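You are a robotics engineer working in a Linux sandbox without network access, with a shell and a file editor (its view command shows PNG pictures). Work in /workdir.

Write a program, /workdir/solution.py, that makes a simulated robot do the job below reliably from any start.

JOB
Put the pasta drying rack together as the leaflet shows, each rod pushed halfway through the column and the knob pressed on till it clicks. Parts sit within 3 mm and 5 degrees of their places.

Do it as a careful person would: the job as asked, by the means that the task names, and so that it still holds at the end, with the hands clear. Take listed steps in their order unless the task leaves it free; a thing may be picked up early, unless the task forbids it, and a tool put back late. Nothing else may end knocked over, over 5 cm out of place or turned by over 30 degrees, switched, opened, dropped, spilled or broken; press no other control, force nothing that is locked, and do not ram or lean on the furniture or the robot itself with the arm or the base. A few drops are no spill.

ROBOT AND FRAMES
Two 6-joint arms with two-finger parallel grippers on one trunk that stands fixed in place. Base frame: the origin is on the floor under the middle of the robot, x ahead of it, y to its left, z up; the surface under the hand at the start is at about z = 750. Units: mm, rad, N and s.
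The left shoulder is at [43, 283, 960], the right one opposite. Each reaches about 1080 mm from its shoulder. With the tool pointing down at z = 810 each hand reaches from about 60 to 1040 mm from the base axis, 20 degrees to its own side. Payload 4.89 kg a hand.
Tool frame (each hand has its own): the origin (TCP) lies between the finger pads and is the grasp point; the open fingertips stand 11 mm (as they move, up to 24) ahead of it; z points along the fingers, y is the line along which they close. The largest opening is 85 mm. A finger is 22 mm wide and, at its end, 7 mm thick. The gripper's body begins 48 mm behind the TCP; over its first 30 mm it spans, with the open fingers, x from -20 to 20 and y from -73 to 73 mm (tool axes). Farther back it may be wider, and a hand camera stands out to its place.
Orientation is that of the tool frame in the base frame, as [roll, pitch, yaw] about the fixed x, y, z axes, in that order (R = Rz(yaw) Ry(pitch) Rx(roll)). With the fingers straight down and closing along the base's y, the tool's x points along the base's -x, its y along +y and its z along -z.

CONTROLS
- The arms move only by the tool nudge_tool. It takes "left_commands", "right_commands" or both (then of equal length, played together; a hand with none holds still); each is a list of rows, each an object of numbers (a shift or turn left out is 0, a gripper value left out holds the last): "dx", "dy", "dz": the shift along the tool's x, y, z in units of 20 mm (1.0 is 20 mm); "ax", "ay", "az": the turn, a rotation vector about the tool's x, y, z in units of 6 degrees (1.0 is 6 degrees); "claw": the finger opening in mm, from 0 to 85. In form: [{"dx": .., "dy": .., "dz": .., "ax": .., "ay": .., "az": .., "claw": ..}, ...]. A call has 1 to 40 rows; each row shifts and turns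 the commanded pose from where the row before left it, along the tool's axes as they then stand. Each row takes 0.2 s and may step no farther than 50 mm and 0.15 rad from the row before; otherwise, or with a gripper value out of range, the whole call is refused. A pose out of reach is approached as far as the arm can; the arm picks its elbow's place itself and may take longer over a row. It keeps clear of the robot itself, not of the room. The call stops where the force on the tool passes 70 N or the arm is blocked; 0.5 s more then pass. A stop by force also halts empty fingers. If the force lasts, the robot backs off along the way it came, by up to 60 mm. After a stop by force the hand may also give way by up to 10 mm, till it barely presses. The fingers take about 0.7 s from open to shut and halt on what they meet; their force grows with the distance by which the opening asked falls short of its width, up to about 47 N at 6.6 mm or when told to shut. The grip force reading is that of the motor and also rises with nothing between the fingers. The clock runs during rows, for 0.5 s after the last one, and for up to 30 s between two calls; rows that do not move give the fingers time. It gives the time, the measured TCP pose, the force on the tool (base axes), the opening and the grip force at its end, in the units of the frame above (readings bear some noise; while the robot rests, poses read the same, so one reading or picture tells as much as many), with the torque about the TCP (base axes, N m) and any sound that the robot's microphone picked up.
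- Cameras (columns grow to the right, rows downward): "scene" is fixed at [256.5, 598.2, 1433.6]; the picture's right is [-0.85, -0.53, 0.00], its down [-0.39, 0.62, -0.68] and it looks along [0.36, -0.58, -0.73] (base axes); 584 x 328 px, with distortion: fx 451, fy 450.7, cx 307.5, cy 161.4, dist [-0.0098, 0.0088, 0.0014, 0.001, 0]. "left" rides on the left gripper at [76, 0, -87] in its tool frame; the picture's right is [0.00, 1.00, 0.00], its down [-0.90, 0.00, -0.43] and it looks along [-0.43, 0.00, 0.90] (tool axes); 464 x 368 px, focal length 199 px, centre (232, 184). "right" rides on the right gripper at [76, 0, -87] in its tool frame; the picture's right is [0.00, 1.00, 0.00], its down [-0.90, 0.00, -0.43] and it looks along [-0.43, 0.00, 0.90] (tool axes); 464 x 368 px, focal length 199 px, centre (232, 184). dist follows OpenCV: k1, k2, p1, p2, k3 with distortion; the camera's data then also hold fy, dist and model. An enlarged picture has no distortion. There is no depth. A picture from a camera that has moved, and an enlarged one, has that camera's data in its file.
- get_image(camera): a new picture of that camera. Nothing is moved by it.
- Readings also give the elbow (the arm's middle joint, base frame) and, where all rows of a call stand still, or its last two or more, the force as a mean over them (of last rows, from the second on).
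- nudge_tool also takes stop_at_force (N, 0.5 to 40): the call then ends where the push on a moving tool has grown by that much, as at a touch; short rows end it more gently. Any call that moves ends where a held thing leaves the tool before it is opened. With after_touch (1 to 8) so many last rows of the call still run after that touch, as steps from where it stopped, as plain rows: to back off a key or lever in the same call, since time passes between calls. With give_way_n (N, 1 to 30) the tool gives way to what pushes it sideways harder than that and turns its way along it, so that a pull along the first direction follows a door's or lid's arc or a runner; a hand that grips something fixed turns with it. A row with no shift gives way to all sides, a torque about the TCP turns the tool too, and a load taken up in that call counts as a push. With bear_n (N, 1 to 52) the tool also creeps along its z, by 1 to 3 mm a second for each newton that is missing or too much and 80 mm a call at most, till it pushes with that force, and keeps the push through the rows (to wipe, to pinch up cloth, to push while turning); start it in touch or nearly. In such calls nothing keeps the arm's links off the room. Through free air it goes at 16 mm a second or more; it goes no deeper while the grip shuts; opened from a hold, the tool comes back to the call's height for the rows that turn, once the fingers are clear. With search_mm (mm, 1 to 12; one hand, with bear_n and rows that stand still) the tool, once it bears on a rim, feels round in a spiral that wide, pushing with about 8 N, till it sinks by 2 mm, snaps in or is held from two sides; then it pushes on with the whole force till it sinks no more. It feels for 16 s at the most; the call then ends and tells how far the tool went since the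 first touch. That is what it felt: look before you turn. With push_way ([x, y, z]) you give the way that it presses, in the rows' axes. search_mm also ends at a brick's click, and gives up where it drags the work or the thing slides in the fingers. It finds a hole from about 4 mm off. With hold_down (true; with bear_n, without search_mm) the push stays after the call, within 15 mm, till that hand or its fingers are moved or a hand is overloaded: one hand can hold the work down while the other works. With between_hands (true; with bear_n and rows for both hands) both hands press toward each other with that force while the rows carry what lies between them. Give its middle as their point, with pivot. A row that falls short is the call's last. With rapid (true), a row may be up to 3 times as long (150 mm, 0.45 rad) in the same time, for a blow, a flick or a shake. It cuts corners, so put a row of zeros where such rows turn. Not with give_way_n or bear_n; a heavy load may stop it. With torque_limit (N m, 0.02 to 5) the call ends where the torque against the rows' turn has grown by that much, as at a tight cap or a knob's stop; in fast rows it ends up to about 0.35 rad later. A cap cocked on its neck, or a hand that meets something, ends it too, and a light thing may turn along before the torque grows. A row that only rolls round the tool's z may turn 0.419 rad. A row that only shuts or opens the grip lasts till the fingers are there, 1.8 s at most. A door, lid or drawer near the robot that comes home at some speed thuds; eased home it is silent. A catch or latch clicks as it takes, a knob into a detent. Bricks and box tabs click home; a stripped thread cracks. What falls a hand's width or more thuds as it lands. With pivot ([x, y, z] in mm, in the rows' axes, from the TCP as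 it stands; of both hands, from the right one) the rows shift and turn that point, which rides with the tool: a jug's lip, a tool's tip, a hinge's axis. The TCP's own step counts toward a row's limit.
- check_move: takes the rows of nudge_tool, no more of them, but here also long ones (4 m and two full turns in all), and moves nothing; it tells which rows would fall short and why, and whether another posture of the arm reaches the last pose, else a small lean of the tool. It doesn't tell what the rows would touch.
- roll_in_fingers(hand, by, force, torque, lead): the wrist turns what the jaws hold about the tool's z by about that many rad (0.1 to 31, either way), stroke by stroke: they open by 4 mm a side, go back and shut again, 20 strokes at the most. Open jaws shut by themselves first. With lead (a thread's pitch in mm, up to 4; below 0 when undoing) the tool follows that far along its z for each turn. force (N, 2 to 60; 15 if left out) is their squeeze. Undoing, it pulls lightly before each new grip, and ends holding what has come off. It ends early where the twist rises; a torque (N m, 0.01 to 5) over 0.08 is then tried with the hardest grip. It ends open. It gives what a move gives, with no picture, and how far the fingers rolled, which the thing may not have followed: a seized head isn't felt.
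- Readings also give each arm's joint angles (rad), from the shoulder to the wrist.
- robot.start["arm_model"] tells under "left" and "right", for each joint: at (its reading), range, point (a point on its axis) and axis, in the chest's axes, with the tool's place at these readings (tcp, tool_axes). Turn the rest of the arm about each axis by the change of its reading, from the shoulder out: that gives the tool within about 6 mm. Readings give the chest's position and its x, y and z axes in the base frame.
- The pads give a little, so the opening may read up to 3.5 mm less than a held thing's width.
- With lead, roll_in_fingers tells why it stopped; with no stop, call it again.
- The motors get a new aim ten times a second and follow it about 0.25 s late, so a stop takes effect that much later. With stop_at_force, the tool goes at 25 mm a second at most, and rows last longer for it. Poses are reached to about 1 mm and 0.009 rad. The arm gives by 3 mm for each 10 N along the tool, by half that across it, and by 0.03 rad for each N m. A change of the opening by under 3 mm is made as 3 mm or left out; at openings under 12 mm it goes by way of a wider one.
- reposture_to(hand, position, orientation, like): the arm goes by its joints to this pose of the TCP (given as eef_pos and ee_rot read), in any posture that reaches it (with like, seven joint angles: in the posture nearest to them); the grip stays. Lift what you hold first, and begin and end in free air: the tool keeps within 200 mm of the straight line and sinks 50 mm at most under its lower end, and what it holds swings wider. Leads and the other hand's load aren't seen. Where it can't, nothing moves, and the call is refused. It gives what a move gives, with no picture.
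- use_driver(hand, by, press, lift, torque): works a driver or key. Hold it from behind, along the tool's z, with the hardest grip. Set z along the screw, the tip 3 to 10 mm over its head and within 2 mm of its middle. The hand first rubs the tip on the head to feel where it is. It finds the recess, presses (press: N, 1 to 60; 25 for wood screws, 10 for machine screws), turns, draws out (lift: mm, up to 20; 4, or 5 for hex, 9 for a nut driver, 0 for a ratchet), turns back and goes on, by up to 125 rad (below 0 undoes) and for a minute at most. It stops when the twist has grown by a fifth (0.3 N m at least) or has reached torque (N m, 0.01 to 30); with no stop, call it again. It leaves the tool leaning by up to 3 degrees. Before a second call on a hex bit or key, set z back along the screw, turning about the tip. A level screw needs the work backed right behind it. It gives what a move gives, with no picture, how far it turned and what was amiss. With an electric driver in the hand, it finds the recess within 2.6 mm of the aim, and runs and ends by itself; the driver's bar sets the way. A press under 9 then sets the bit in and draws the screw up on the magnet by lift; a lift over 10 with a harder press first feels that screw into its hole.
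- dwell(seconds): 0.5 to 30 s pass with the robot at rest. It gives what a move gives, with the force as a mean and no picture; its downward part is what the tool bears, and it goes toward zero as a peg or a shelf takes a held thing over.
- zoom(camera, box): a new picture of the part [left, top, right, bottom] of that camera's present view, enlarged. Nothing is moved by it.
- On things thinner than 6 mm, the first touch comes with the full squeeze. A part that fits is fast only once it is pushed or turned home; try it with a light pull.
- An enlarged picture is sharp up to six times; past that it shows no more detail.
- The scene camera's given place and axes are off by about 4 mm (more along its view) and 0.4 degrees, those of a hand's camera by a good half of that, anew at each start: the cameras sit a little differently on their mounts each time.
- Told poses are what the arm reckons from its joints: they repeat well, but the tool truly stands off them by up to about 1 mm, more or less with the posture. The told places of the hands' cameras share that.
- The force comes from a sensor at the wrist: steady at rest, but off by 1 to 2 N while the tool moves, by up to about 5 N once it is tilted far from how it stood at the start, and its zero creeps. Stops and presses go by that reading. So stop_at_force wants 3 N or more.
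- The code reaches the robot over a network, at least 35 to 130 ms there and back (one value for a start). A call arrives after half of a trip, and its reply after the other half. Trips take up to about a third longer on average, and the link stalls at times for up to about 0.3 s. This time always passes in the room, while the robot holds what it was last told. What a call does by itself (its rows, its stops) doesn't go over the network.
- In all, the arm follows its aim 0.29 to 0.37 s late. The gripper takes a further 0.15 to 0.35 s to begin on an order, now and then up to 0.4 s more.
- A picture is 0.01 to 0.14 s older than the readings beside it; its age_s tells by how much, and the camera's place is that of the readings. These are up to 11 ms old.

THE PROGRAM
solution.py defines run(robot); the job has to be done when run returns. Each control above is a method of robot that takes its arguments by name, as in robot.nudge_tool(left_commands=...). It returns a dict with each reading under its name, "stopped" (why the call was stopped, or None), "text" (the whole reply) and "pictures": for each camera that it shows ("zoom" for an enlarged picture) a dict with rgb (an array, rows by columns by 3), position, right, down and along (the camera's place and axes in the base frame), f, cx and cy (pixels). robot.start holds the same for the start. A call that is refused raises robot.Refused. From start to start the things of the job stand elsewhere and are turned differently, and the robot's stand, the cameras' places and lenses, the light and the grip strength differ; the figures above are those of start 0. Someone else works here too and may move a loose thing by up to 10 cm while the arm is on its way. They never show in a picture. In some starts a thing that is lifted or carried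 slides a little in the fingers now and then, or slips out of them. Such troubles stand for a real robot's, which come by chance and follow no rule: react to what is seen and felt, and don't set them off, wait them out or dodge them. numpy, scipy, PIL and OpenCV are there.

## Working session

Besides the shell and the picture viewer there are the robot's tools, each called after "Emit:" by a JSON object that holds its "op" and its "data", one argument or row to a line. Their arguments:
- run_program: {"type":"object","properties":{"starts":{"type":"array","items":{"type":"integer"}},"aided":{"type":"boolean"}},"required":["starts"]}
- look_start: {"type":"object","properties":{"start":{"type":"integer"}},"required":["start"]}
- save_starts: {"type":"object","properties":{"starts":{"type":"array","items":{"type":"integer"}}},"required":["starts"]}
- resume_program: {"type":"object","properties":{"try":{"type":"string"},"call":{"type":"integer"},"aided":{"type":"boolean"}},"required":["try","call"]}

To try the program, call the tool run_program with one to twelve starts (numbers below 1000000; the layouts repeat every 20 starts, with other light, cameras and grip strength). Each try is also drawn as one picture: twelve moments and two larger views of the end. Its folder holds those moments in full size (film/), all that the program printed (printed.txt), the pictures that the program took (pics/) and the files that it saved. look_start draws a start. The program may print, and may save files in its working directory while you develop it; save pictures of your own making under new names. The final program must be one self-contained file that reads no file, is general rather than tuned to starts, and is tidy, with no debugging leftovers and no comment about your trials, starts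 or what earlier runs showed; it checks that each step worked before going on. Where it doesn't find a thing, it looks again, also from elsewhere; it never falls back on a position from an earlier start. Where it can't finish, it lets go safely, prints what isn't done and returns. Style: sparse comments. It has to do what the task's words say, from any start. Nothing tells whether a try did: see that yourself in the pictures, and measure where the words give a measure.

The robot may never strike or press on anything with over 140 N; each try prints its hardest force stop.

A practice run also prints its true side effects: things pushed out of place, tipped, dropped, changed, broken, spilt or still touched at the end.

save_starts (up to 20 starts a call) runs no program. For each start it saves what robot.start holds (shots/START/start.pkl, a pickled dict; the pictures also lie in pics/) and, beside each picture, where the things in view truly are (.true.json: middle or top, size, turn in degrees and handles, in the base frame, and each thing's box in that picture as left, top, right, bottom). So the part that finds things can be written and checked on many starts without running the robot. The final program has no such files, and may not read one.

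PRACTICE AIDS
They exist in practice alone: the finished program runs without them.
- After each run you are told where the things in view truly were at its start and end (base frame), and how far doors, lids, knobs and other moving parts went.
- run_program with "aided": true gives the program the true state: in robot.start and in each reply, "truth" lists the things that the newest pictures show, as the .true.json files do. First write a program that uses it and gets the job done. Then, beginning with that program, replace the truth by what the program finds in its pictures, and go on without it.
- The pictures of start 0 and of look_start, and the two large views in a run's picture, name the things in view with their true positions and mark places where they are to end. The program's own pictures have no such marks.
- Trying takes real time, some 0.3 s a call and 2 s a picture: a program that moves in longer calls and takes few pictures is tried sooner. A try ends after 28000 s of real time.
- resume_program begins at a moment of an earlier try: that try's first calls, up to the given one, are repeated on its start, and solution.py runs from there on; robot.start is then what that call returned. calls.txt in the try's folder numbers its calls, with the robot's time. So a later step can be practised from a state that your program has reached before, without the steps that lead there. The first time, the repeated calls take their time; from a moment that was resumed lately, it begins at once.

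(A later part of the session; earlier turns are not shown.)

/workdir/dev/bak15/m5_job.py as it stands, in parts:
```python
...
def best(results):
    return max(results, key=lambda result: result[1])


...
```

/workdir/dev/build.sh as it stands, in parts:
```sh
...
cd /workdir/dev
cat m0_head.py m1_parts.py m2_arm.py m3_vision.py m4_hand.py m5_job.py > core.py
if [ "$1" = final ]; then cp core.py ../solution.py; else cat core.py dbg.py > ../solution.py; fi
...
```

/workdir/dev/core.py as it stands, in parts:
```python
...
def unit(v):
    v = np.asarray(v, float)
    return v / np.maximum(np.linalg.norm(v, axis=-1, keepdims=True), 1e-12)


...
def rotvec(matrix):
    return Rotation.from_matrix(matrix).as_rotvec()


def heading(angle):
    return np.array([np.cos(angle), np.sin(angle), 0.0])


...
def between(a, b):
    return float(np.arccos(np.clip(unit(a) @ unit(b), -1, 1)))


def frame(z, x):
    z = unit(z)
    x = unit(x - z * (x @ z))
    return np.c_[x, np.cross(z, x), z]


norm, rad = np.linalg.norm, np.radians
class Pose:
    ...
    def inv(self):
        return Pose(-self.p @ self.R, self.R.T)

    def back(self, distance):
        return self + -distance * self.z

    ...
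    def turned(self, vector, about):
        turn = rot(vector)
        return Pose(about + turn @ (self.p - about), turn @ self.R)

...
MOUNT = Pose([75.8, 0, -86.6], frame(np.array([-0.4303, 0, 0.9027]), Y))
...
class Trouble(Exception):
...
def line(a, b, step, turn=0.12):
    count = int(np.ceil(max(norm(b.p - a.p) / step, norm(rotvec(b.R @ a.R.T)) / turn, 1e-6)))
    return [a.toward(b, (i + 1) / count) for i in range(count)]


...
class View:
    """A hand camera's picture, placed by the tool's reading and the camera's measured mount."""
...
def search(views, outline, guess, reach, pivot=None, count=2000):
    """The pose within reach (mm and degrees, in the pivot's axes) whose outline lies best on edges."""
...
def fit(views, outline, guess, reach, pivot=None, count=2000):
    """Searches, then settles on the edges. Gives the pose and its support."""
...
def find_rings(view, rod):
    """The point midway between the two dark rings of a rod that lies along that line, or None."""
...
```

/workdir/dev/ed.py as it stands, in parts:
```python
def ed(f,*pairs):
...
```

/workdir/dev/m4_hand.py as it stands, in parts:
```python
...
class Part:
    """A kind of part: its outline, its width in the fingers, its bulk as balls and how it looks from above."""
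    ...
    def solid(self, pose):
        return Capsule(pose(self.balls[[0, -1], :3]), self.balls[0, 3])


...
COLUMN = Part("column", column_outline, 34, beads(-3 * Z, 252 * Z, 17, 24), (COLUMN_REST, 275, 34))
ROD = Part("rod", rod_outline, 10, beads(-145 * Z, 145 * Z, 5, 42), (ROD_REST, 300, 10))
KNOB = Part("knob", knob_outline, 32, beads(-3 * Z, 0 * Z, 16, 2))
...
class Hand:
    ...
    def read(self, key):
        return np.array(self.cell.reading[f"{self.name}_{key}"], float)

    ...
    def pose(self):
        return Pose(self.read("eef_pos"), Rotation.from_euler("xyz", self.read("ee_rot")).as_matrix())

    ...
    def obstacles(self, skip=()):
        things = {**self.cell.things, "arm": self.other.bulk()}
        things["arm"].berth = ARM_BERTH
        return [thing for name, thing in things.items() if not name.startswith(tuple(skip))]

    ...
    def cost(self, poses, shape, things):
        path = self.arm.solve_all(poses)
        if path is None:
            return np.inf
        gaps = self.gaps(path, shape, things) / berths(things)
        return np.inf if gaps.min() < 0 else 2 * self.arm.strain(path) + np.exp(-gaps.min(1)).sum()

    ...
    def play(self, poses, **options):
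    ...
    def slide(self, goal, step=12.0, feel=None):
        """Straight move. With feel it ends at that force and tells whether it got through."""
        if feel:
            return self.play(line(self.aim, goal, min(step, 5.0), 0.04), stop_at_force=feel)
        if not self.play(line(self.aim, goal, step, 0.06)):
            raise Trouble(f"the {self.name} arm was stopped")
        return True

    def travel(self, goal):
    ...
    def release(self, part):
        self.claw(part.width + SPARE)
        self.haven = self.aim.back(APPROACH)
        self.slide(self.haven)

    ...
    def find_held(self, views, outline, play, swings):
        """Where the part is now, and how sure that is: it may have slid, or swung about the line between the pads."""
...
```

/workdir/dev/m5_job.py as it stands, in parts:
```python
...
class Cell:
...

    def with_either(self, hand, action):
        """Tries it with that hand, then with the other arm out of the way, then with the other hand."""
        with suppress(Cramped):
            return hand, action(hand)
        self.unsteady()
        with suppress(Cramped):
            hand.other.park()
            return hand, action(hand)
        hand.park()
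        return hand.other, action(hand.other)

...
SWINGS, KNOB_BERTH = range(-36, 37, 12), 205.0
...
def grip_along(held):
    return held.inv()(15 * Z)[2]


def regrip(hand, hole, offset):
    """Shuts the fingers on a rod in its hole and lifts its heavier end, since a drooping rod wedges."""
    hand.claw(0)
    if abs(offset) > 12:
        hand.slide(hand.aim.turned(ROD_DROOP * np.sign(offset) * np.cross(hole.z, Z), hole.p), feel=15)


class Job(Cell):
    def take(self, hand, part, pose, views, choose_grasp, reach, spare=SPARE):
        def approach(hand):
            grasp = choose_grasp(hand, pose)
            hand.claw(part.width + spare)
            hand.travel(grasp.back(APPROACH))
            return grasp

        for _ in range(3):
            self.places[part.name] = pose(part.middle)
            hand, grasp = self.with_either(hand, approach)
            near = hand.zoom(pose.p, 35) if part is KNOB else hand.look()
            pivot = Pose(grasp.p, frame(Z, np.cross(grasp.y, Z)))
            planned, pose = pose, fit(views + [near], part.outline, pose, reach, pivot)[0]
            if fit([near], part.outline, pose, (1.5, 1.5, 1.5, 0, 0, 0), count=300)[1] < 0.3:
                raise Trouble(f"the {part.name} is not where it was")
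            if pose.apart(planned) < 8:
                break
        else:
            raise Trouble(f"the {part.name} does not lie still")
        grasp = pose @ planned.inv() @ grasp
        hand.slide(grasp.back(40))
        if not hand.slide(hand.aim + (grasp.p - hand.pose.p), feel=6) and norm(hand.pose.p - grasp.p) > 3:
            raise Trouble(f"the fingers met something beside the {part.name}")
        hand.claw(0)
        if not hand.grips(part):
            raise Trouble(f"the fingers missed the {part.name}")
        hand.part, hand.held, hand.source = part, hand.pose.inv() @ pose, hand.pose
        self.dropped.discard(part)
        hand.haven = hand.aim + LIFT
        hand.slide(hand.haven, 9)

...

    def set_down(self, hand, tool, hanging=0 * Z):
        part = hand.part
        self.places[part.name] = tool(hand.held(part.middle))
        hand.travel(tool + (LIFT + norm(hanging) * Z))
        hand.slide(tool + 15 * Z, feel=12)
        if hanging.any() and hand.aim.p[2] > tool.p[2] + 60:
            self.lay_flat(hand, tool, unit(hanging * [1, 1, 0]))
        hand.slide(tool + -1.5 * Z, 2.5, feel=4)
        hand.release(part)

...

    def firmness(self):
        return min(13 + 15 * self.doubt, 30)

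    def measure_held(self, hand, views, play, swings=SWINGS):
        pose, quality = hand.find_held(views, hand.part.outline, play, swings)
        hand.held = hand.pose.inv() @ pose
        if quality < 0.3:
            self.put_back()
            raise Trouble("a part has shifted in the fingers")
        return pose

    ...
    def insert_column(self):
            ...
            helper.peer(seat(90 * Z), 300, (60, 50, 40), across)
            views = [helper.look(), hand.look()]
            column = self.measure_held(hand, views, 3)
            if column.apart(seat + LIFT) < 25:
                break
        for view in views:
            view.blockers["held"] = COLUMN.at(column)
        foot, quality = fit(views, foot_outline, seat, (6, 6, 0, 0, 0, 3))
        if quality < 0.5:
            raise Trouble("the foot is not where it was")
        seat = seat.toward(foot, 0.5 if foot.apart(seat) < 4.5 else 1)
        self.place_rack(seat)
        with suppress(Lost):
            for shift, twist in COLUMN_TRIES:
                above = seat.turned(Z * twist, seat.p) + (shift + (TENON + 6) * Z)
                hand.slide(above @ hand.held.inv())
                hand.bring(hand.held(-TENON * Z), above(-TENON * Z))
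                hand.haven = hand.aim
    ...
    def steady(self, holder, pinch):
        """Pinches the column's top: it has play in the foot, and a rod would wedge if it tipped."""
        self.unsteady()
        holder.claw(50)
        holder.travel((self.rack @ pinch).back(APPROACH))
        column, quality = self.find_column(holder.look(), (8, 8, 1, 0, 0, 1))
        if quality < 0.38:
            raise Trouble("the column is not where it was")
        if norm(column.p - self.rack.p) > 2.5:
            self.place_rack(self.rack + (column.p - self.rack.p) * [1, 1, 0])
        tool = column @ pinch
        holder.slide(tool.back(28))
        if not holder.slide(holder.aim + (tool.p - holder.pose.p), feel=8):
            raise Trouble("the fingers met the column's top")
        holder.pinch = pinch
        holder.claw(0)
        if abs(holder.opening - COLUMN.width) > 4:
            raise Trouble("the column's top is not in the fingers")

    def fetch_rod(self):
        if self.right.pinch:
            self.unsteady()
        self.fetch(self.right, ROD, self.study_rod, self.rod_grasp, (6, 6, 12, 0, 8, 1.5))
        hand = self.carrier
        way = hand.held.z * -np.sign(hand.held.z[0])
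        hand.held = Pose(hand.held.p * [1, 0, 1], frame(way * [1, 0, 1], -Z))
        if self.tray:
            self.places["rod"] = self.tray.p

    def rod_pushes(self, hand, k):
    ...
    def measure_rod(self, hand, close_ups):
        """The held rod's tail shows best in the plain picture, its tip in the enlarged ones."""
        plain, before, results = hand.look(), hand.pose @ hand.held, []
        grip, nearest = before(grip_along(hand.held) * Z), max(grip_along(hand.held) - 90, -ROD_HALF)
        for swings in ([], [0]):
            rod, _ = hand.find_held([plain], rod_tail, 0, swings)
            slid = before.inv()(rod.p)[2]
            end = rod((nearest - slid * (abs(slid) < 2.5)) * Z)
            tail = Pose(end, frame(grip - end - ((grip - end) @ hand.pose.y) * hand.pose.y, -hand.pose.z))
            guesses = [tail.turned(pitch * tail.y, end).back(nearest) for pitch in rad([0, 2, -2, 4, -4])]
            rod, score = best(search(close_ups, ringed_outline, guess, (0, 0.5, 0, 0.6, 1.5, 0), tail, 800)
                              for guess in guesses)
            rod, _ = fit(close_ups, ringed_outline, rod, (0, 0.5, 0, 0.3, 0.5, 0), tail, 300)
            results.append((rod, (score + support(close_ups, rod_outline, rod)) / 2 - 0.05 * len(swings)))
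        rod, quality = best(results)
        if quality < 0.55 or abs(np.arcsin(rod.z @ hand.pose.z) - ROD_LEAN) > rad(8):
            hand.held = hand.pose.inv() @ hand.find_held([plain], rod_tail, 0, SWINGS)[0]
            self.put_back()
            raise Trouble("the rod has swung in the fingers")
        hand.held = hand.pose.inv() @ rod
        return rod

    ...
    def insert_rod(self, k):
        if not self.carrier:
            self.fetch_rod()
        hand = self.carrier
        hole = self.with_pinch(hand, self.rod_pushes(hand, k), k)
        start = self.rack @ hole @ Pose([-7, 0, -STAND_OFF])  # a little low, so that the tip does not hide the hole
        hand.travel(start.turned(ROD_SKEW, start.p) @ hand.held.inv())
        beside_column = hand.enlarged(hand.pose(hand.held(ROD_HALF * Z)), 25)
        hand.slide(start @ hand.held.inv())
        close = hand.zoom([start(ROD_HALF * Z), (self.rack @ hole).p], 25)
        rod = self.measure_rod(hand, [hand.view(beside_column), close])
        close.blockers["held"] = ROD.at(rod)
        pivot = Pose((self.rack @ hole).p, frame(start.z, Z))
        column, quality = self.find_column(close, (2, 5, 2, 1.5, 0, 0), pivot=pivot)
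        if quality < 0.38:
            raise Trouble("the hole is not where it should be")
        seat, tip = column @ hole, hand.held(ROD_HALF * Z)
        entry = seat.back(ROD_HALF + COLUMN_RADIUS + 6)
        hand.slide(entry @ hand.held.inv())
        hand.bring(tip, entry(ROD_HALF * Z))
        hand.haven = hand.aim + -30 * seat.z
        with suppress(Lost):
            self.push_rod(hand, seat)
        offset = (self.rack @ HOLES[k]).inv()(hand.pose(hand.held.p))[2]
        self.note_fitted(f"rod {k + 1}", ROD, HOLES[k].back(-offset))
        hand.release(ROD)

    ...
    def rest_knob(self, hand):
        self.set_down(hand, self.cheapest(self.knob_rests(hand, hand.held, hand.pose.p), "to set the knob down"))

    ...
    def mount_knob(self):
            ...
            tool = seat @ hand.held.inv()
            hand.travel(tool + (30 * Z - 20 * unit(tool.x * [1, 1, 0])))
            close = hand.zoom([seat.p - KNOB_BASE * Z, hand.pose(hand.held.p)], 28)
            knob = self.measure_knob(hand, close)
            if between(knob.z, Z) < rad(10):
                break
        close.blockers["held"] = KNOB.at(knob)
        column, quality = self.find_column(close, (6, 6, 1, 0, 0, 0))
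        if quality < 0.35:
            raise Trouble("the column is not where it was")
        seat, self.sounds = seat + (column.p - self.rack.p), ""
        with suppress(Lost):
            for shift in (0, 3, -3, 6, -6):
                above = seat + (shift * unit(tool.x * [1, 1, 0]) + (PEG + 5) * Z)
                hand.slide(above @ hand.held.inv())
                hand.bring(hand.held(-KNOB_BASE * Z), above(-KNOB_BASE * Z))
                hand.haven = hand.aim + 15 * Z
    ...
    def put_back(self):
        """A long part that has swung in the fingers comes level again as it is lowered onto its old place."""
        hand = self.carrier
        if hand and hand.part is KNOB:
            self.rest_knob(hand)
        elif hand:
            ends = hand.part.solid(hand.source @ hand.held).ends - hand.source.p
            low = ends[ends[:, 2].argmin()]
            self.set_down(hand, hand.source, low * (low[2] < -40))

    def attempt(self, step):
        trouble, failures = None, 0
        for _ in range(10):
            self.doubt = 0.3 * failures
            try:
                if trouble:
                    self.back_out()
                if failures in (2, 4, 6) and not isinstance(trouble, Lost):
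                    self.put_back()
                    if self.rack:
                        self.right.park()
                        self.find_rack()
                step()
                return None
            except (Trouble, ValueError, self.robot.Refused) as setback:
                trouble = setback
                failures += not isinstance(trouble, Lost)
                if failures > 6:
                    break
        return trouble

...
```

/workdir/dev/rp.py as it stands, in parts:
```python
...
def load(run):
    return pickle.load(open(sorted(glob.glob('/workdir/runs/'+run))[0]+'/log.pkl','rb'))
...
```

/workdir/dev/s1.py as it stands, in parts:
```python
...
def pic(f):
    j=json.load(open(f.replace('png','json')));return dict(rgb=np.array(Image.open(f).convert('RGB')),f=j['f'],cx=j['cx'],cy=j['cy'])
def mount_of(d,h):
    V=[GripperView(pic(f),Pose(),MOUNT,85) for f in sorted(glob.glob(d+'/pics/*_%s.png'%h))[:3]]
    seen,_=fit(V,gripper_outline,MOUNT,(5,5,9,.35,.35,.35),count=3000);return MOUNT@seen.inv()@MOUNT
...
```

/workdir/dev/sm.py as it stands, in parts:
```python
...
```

View /workdir/pics/m.png

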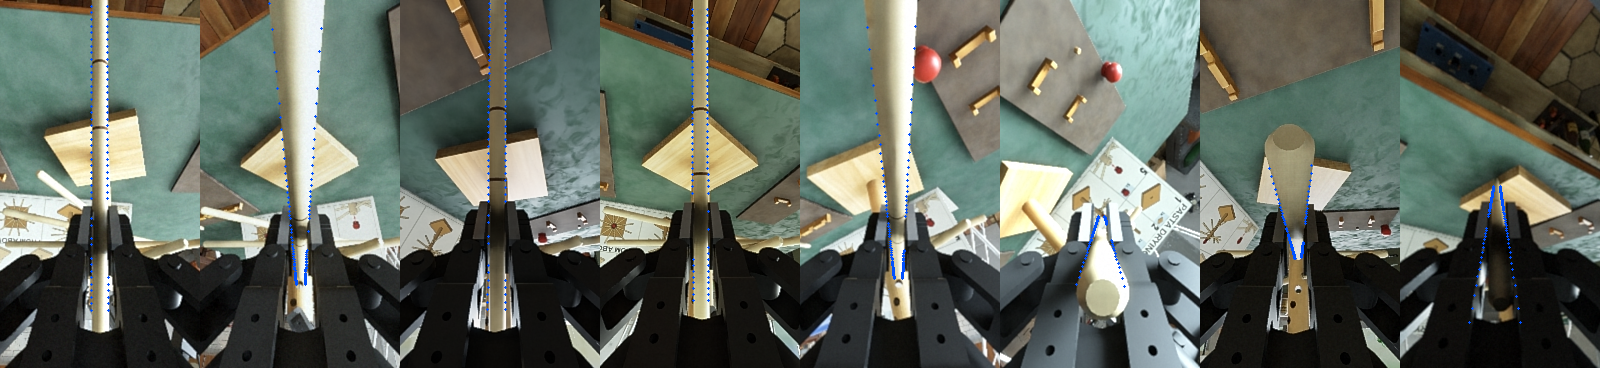

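```bash
cd /workdir/dev && python3 - <<'E'
from ed import ed
ed('m4_hand.py','ROD = Part("rod", rod_outline,','ROD = Part("rod", ringed_outline,')
ed('m5_job.py',
('    def set_down(','\n    def firmness'),'''    def set_down(self, hand, tool, lead_in=()):
        part, descent = hand.part, [*lead_in, tool + 15 * Z]
        self.places[part.name] = tool(hand.held(part.middle))
        hand.travel(descent[0] + 40 * Z)
        hand.play(line(hand.aim, descent[0], 5) + descent[1:], stop_at_force=15)
        hand.slide(tool + -1.5 * Z, 2.5, feel=4)
        hand.release(part)

    def lay_back(self, hand):
        """A long part that has swung is lowered in an arc about its low end, so that this end shoves nothing."""
        tool, middle = hand.source
        ends = hand.part.solid(tool @ hand.held).ends - tool(12 * Z)
        low = ends[ends[:, 2].argmin()]
        way, length, slope = unit(low * [1, 1, 0]), norm(low), between(low, Z) - np.pi / 2
        slid = length - norm(ends[1] - ends[0]) / 2 - (middle - tool(12 * Z)) @ way
        tool += -slid / 2 * way
        arc = [tool + (length * (1 - np.cos(angle)) * way + (length * np.sin(angle) - 20) * Z)
               for angle in np.arange(slope + 0.25, 35 / length, -0.04)]
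        if arc and hand.cost(arc, hand.part.open_jaws, hand.obstacles(skip=("rod",))) == np.inf:
            arc = [tool + length * Z]
        self.set_down(hand, tool, arc)
''',
('        """A long part that has swung in the fingers comes level','\n    def attempt'),'''        hand = self.carrier
        if hand and hand.part is KNOB:
            self.rest_knob(hand)
        elif hand:
            self.lay_back(hand)
''',
'hand.pose.inv() @ pose, hand.pose\n','hand.pose.inv() @ pose, (hand.pose, pose(part.middle))\n',
'''            hand.held = hand.pose.inv() @ hand.find_held([plain], rod_tail, 0, SWINGS)[0]
''','''            hand.held = hand.pose.inv() @ find_swung_rod(hand, plain)
''',
'''def regrip(''','''def find_swung_rod(hand, view):
    """The camera is in the way of a long tail that swings up; a short tail is too light to swing down."""
    grip, before = hand.pose.back(-12), hand.pose @ hand.held
    swings = rad(np.arange(-72, 13, 12) if grip_along(hand.held) > -15 else np.arange(0, 49, 12))
    rod, _ = best(fit([view], rod_sides, before.turned(swing * grip.y, grip.p), (5, 1.2, 5, 0.5, 7, 0.5), grip, 600)
                  for swing in swings)
    middle = find_rings(view, rod)
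    return rod if middle is None else Pose(middle, rod.R)


def regrip(''',
'''            if fit([near], part.outline, pose, (1.5, 1.5, 1.5, 0, 0, 0), count=300)[1] < 0.3:
''','''            if not self.still_there(near, part, pose):
''',
'''class Job(Cell):
''','''class Job(Cell):
    def still_there(self, view, part, pose):
        """Ends and marks may not stand out from their background, so the sides alone will do on a second try."""
        match = search if self.doubt else fit
        return self.credible(match([view], part.outline, pose, (1.5, 1.5, 1.5, 0, 0, 0), count=300)[1], 0.3)

''',
'''    def with_either(''','''    def credible(self, quality, wanted):
        """Asks less of a picture once things have been looked up afresh, since the light may be poor."""
        return quality > wanted * (1 - self.doubt / 4)

    def with_either(''',
'''(8, 8, 1, 0, 0, 1))
        if quality < 0.38:''','''(8, 8, 1, 0, 0, 1))
        if not self.credible(quality, 0.38):''',
'''pivot=pivot)
        if quality < 0.38:''','''pivot=pivot)
        if not self.credible(quality, 0.38):''',
'''        if quality < 0.35:''','''        if not self.credible(quality, 0.35):''',
'''        if quality < 0.5:
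            raise Trouble("the foot''','''        if not self.credible(quality, 0.5):
            raise Trouble("the foot''',
'''        if quality < 0.3:
            self.put_back()''','''        if not self.credible(quality, 0.3):
            self.put_back()''',
'if quality < 0.55 or','if not self.credible(quality, 0.55) or')
E
./build.sh; cat > s2.py <<'E'
exec(open('s1.py').read().split('def near_sides')[0])
import types
for name,v,held in cases:
    h=types.SimpleNamespace(pose=v.tool,held=held);P=find_swung_rod(h,v)
    print(name,'swing %.0f'%np.degrees(rotvec(P.R@(v.tool@held).R.T)@v.tool.y),'grip along %.0f -> %.0f'%(grip_along(held),grip_along(v.tool.inv()@P)))
d='/workdir/runs/032_start86';m=mount_of(d,'right')
for n in (114,124,137):
    j=json.load(open(d+'/pics/%d_right.json'%n));C=Pose(j['position'],frame(np.array(j['along']),np.array(j['right'])))
    v=View(pic(d+'/pics/%d_right.png'%n),C@MOUNT.inv(),m,28)
    P,q=fit([v],ringed_outline,Pose([564,-194,775],frame(heading(rad(4)),Z)),(4,4,4,1,1,0))
    r=(1.5,1.5,1.5,0,0,0)
    print(n,P.p,'plain %.2f ringed %.2f search %.2f'%(fit([v],rod_outline,P,r,count=300)[1],fit([v],ringed_outline,P,r,count=300)[1],search([v],ringed_outline,P,r,count=300)[1]),
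      'moved aside',[round(search([v],ringed_outline,P+s*P.y,r,count=300)[1],2) for s in (-40,-20,-10,10)],'along',[round(fit([v],ringed_outline,P.back(s),r,count=300)[1],2) for s in (20,42,70)])
E
python3 s2.py; for r in 022 023; do python3 sm.py $r q | grep "^FIT\|^SUP" | grep -v "study_column\|find_held\|calib"; done | sort | cut -c1-130
```

```text
2027 ../solution.py
89:313 swing -55 grip along 2 -> 119
89:278 swing -3 grip along 2 -> 1
start77:59 swing -57 grip along 1 -> 45
start45:84 swing -51 grip along 2 -> 10
start80:62 swing -3 grip along 1 -> 1
start78:86 swing 29 grip along -57 -> -56
start82:70 swing 8 grip along -60 -> -59
start83:49 swing 38 grip along -56 -> -54
114 [ 562.95 -193.3   775.98] plain 0.29 ringed 0.24 search 0.56 moved aside [np.float64(0.04), np.float64(-0.04), np.float64(0.28), np.float64(0.28)] along [0.12, 0.17, 0.07]
124 [ 561.66 -193.52  774.92] plain 0.18 ringed 0.27 search 0.59 moved aside [np.float64(0.04), np.float64(0.01), np.float64(0.29), np.float64(0.27)] along [0.15, 0.24, 0.04]
137 [ 561.72 -193.68  775.5 ] plain 0.41 ringed 0.27 search 0.63 moved aside [np.float64(0.03), np.float64(-0.0), np.float64(0.29), np.float64(0.27)] along [0.15, 0.15, 0.07]
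FIT check_rods rod                             n=66 med 0.79 low 0.55(79:128) 0.60(78:122) 0.60(80:200)
FIT check_rods rod                             n=72 med 0.78 low 0.52(70:100) 0.52(70:104) 0.55(69:95)
FIT check_rods spokes                          n=11 med 0.77 low 0.44(80:199) 0.56(74:103) 0.56(78:121)
FIT check_rods spokes                          n=12 med 0.76 low 0.52(66:104) 0.58(63:97) 0.59(71:95)
FIT find_knob knob                             n=29 med 0.98 low 0.70(76:27) 0.78(79:23) 0.88(79:20)
FIT insert_column foot                         n=12 med 0.99 low 0.85(80:18) 0.92(81:18) 0.96(77:22)
FIT insert_column foot                         n=12 med 0.99 low 0.88(61:18) 0.93(68:18) 0.98(71:18)
FIT insert_rod column                          n=72 med 0.88 low 0.68(63:85) 0.68(67:83) 0.71(61:47)
FIT insert_rod column                          n=73 med 0.84 low 0.60(72:88) 0.70(73:79) 0.70(76:91)
FIT measure_rod ringed                         n=152 med 0.86 low 0.00(73:45) 0.18(83:38) 0.25(83:41)
FIT measure_rod ringed                         n=73 med 0.90 low 0.41(67:41) 0.48(69:48) 0.52(63:51)
FIT mount_knob column                          n=13 med 0.62 low 0.54(77:120) 0.56(81:103) 0.58(73:103)
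FIT mount_knob column                          n=13 med 0.67 low 0.54(67:105) 0.57(64:86) 0.61(70:97)
FIT rod_offset column                          n=89 med 0.77 low 0.42(75:89) 0.46(83:109) 0.47(83:86)
FIT rod_offset column                          n=92 med 0.80 low 0.46(61:80) 0.49(62:65) 0.49(63:76)
FIT rod_offset r                               n=89 med 0.93 low 0.64(81:95) 0.80(72:57) 0.83(77:77)
FIT rod_offset r                               n=92 med 0.92 low 0.72(70:79) 0.77(63:44) 0.78(70:89)
FIT seated<inspect column                      n=12 med 0.86 low 0.77(78:19) 0.77(79:19) 0.80(80:19)
FIT seated<inspect column                      n=12 med 0.87 low 0.57(63:19) 0.71(70:19) 0.82(64:19)
FIT seated<inspect knob                        n=11 med 0.94 low 0.74(75:99) 0.85(80:198) 0.87(76:113)
FIT seated<inspect knob                        n=12 med 0.91 low 0.81(62:84) 0.84(63:96) 0.86(65:90)
FIT settle_height rod                          n=16 med 0.70 low 0.13(80:132) 0.24(80:130) 0.32(80:140)
FIT settle_height rod                          n=5 med 0.72 low 0.69(63:46) 0.69(63:59) 0.72(63:35)
FIT shift_rod r                                n=17 med 0.94 low 0.70(79:61) 0.82(78:44) 0.82(79:86)
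FIT shift_rod r                                n=20 med 0.96 low 0.74(63:55) 0.84(64:31) 0.88(63:31)
FIT steady column                              n=22 med 0.75 low 0.60(61:65) 0.61(68:72) 0.62(67:69)
FIT steady column                              n=29 med 0.74 low 0.54(78:90) 0.57(78:73) 0.59(77:95)
FIT study_foot foot                            n=13 med 1.00 low 0.88(61:3) 0.97(67:106) 1.00(60:3)
FIT study_foot foot                            n=16 med 1.00 low 0.80(73:3) 0.85(77:121) 0.89(83:114)
FIT study_knob knob                            n=31 med 0.98 low 0.47(67:98) 0.56(67:34) 0.56(67:95)
FIT study_rod rod                              n=155 med 0.74 low 0.07(80:128) 0.10(80:131) 0.10(80:143)
FIT study_rod rod                              n=73 med 0.99 low 0.62(63:58) 0.66(63:45) 0.70(61:40)
FIT take column                                n=24 med 0.90 low 0.37(73:13) 0.53(73:12) 0.56(77:13)
FIT take column                                n=24 med 0.91 low 0.49(62:9) 0.61(62:8) 0.68(70:9)
FIT take knob                                  n=34 med 0.98 low 0.04(79:22) 0.58(79:21) 0.75(76:28)
FIT take knob                                  n=38 med 0.97 low 0.00(67:97) 0.37(67:96) 0.47(67:99)
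FIT take rod                                   n=146 med 0.93 low 0.55(71:23) 0.57(60:51) 0.57(66:23)
FIT take rod                                   n=160 med 0.94 low 0.28(79:47) 0.38(79:51) 0.38(80:38)
SUP measure_rod rod                            n=152 med 1.00 low 0.00(73:) 0.18(83:) 0.25(83:)
SUP measure_rod rod                            n=73 med 1.00 low 0.47(68:) 0.59(61:) 0.65(63:)
SUP study_rod r                                n=5 med 0.74 low 0.63(63:) 0.66(63:) 0.74(63:)
SUP study_rod r                                n=86 med 0.18 low 0.12(80:) 0.12(80:) 0.12(80:)
```

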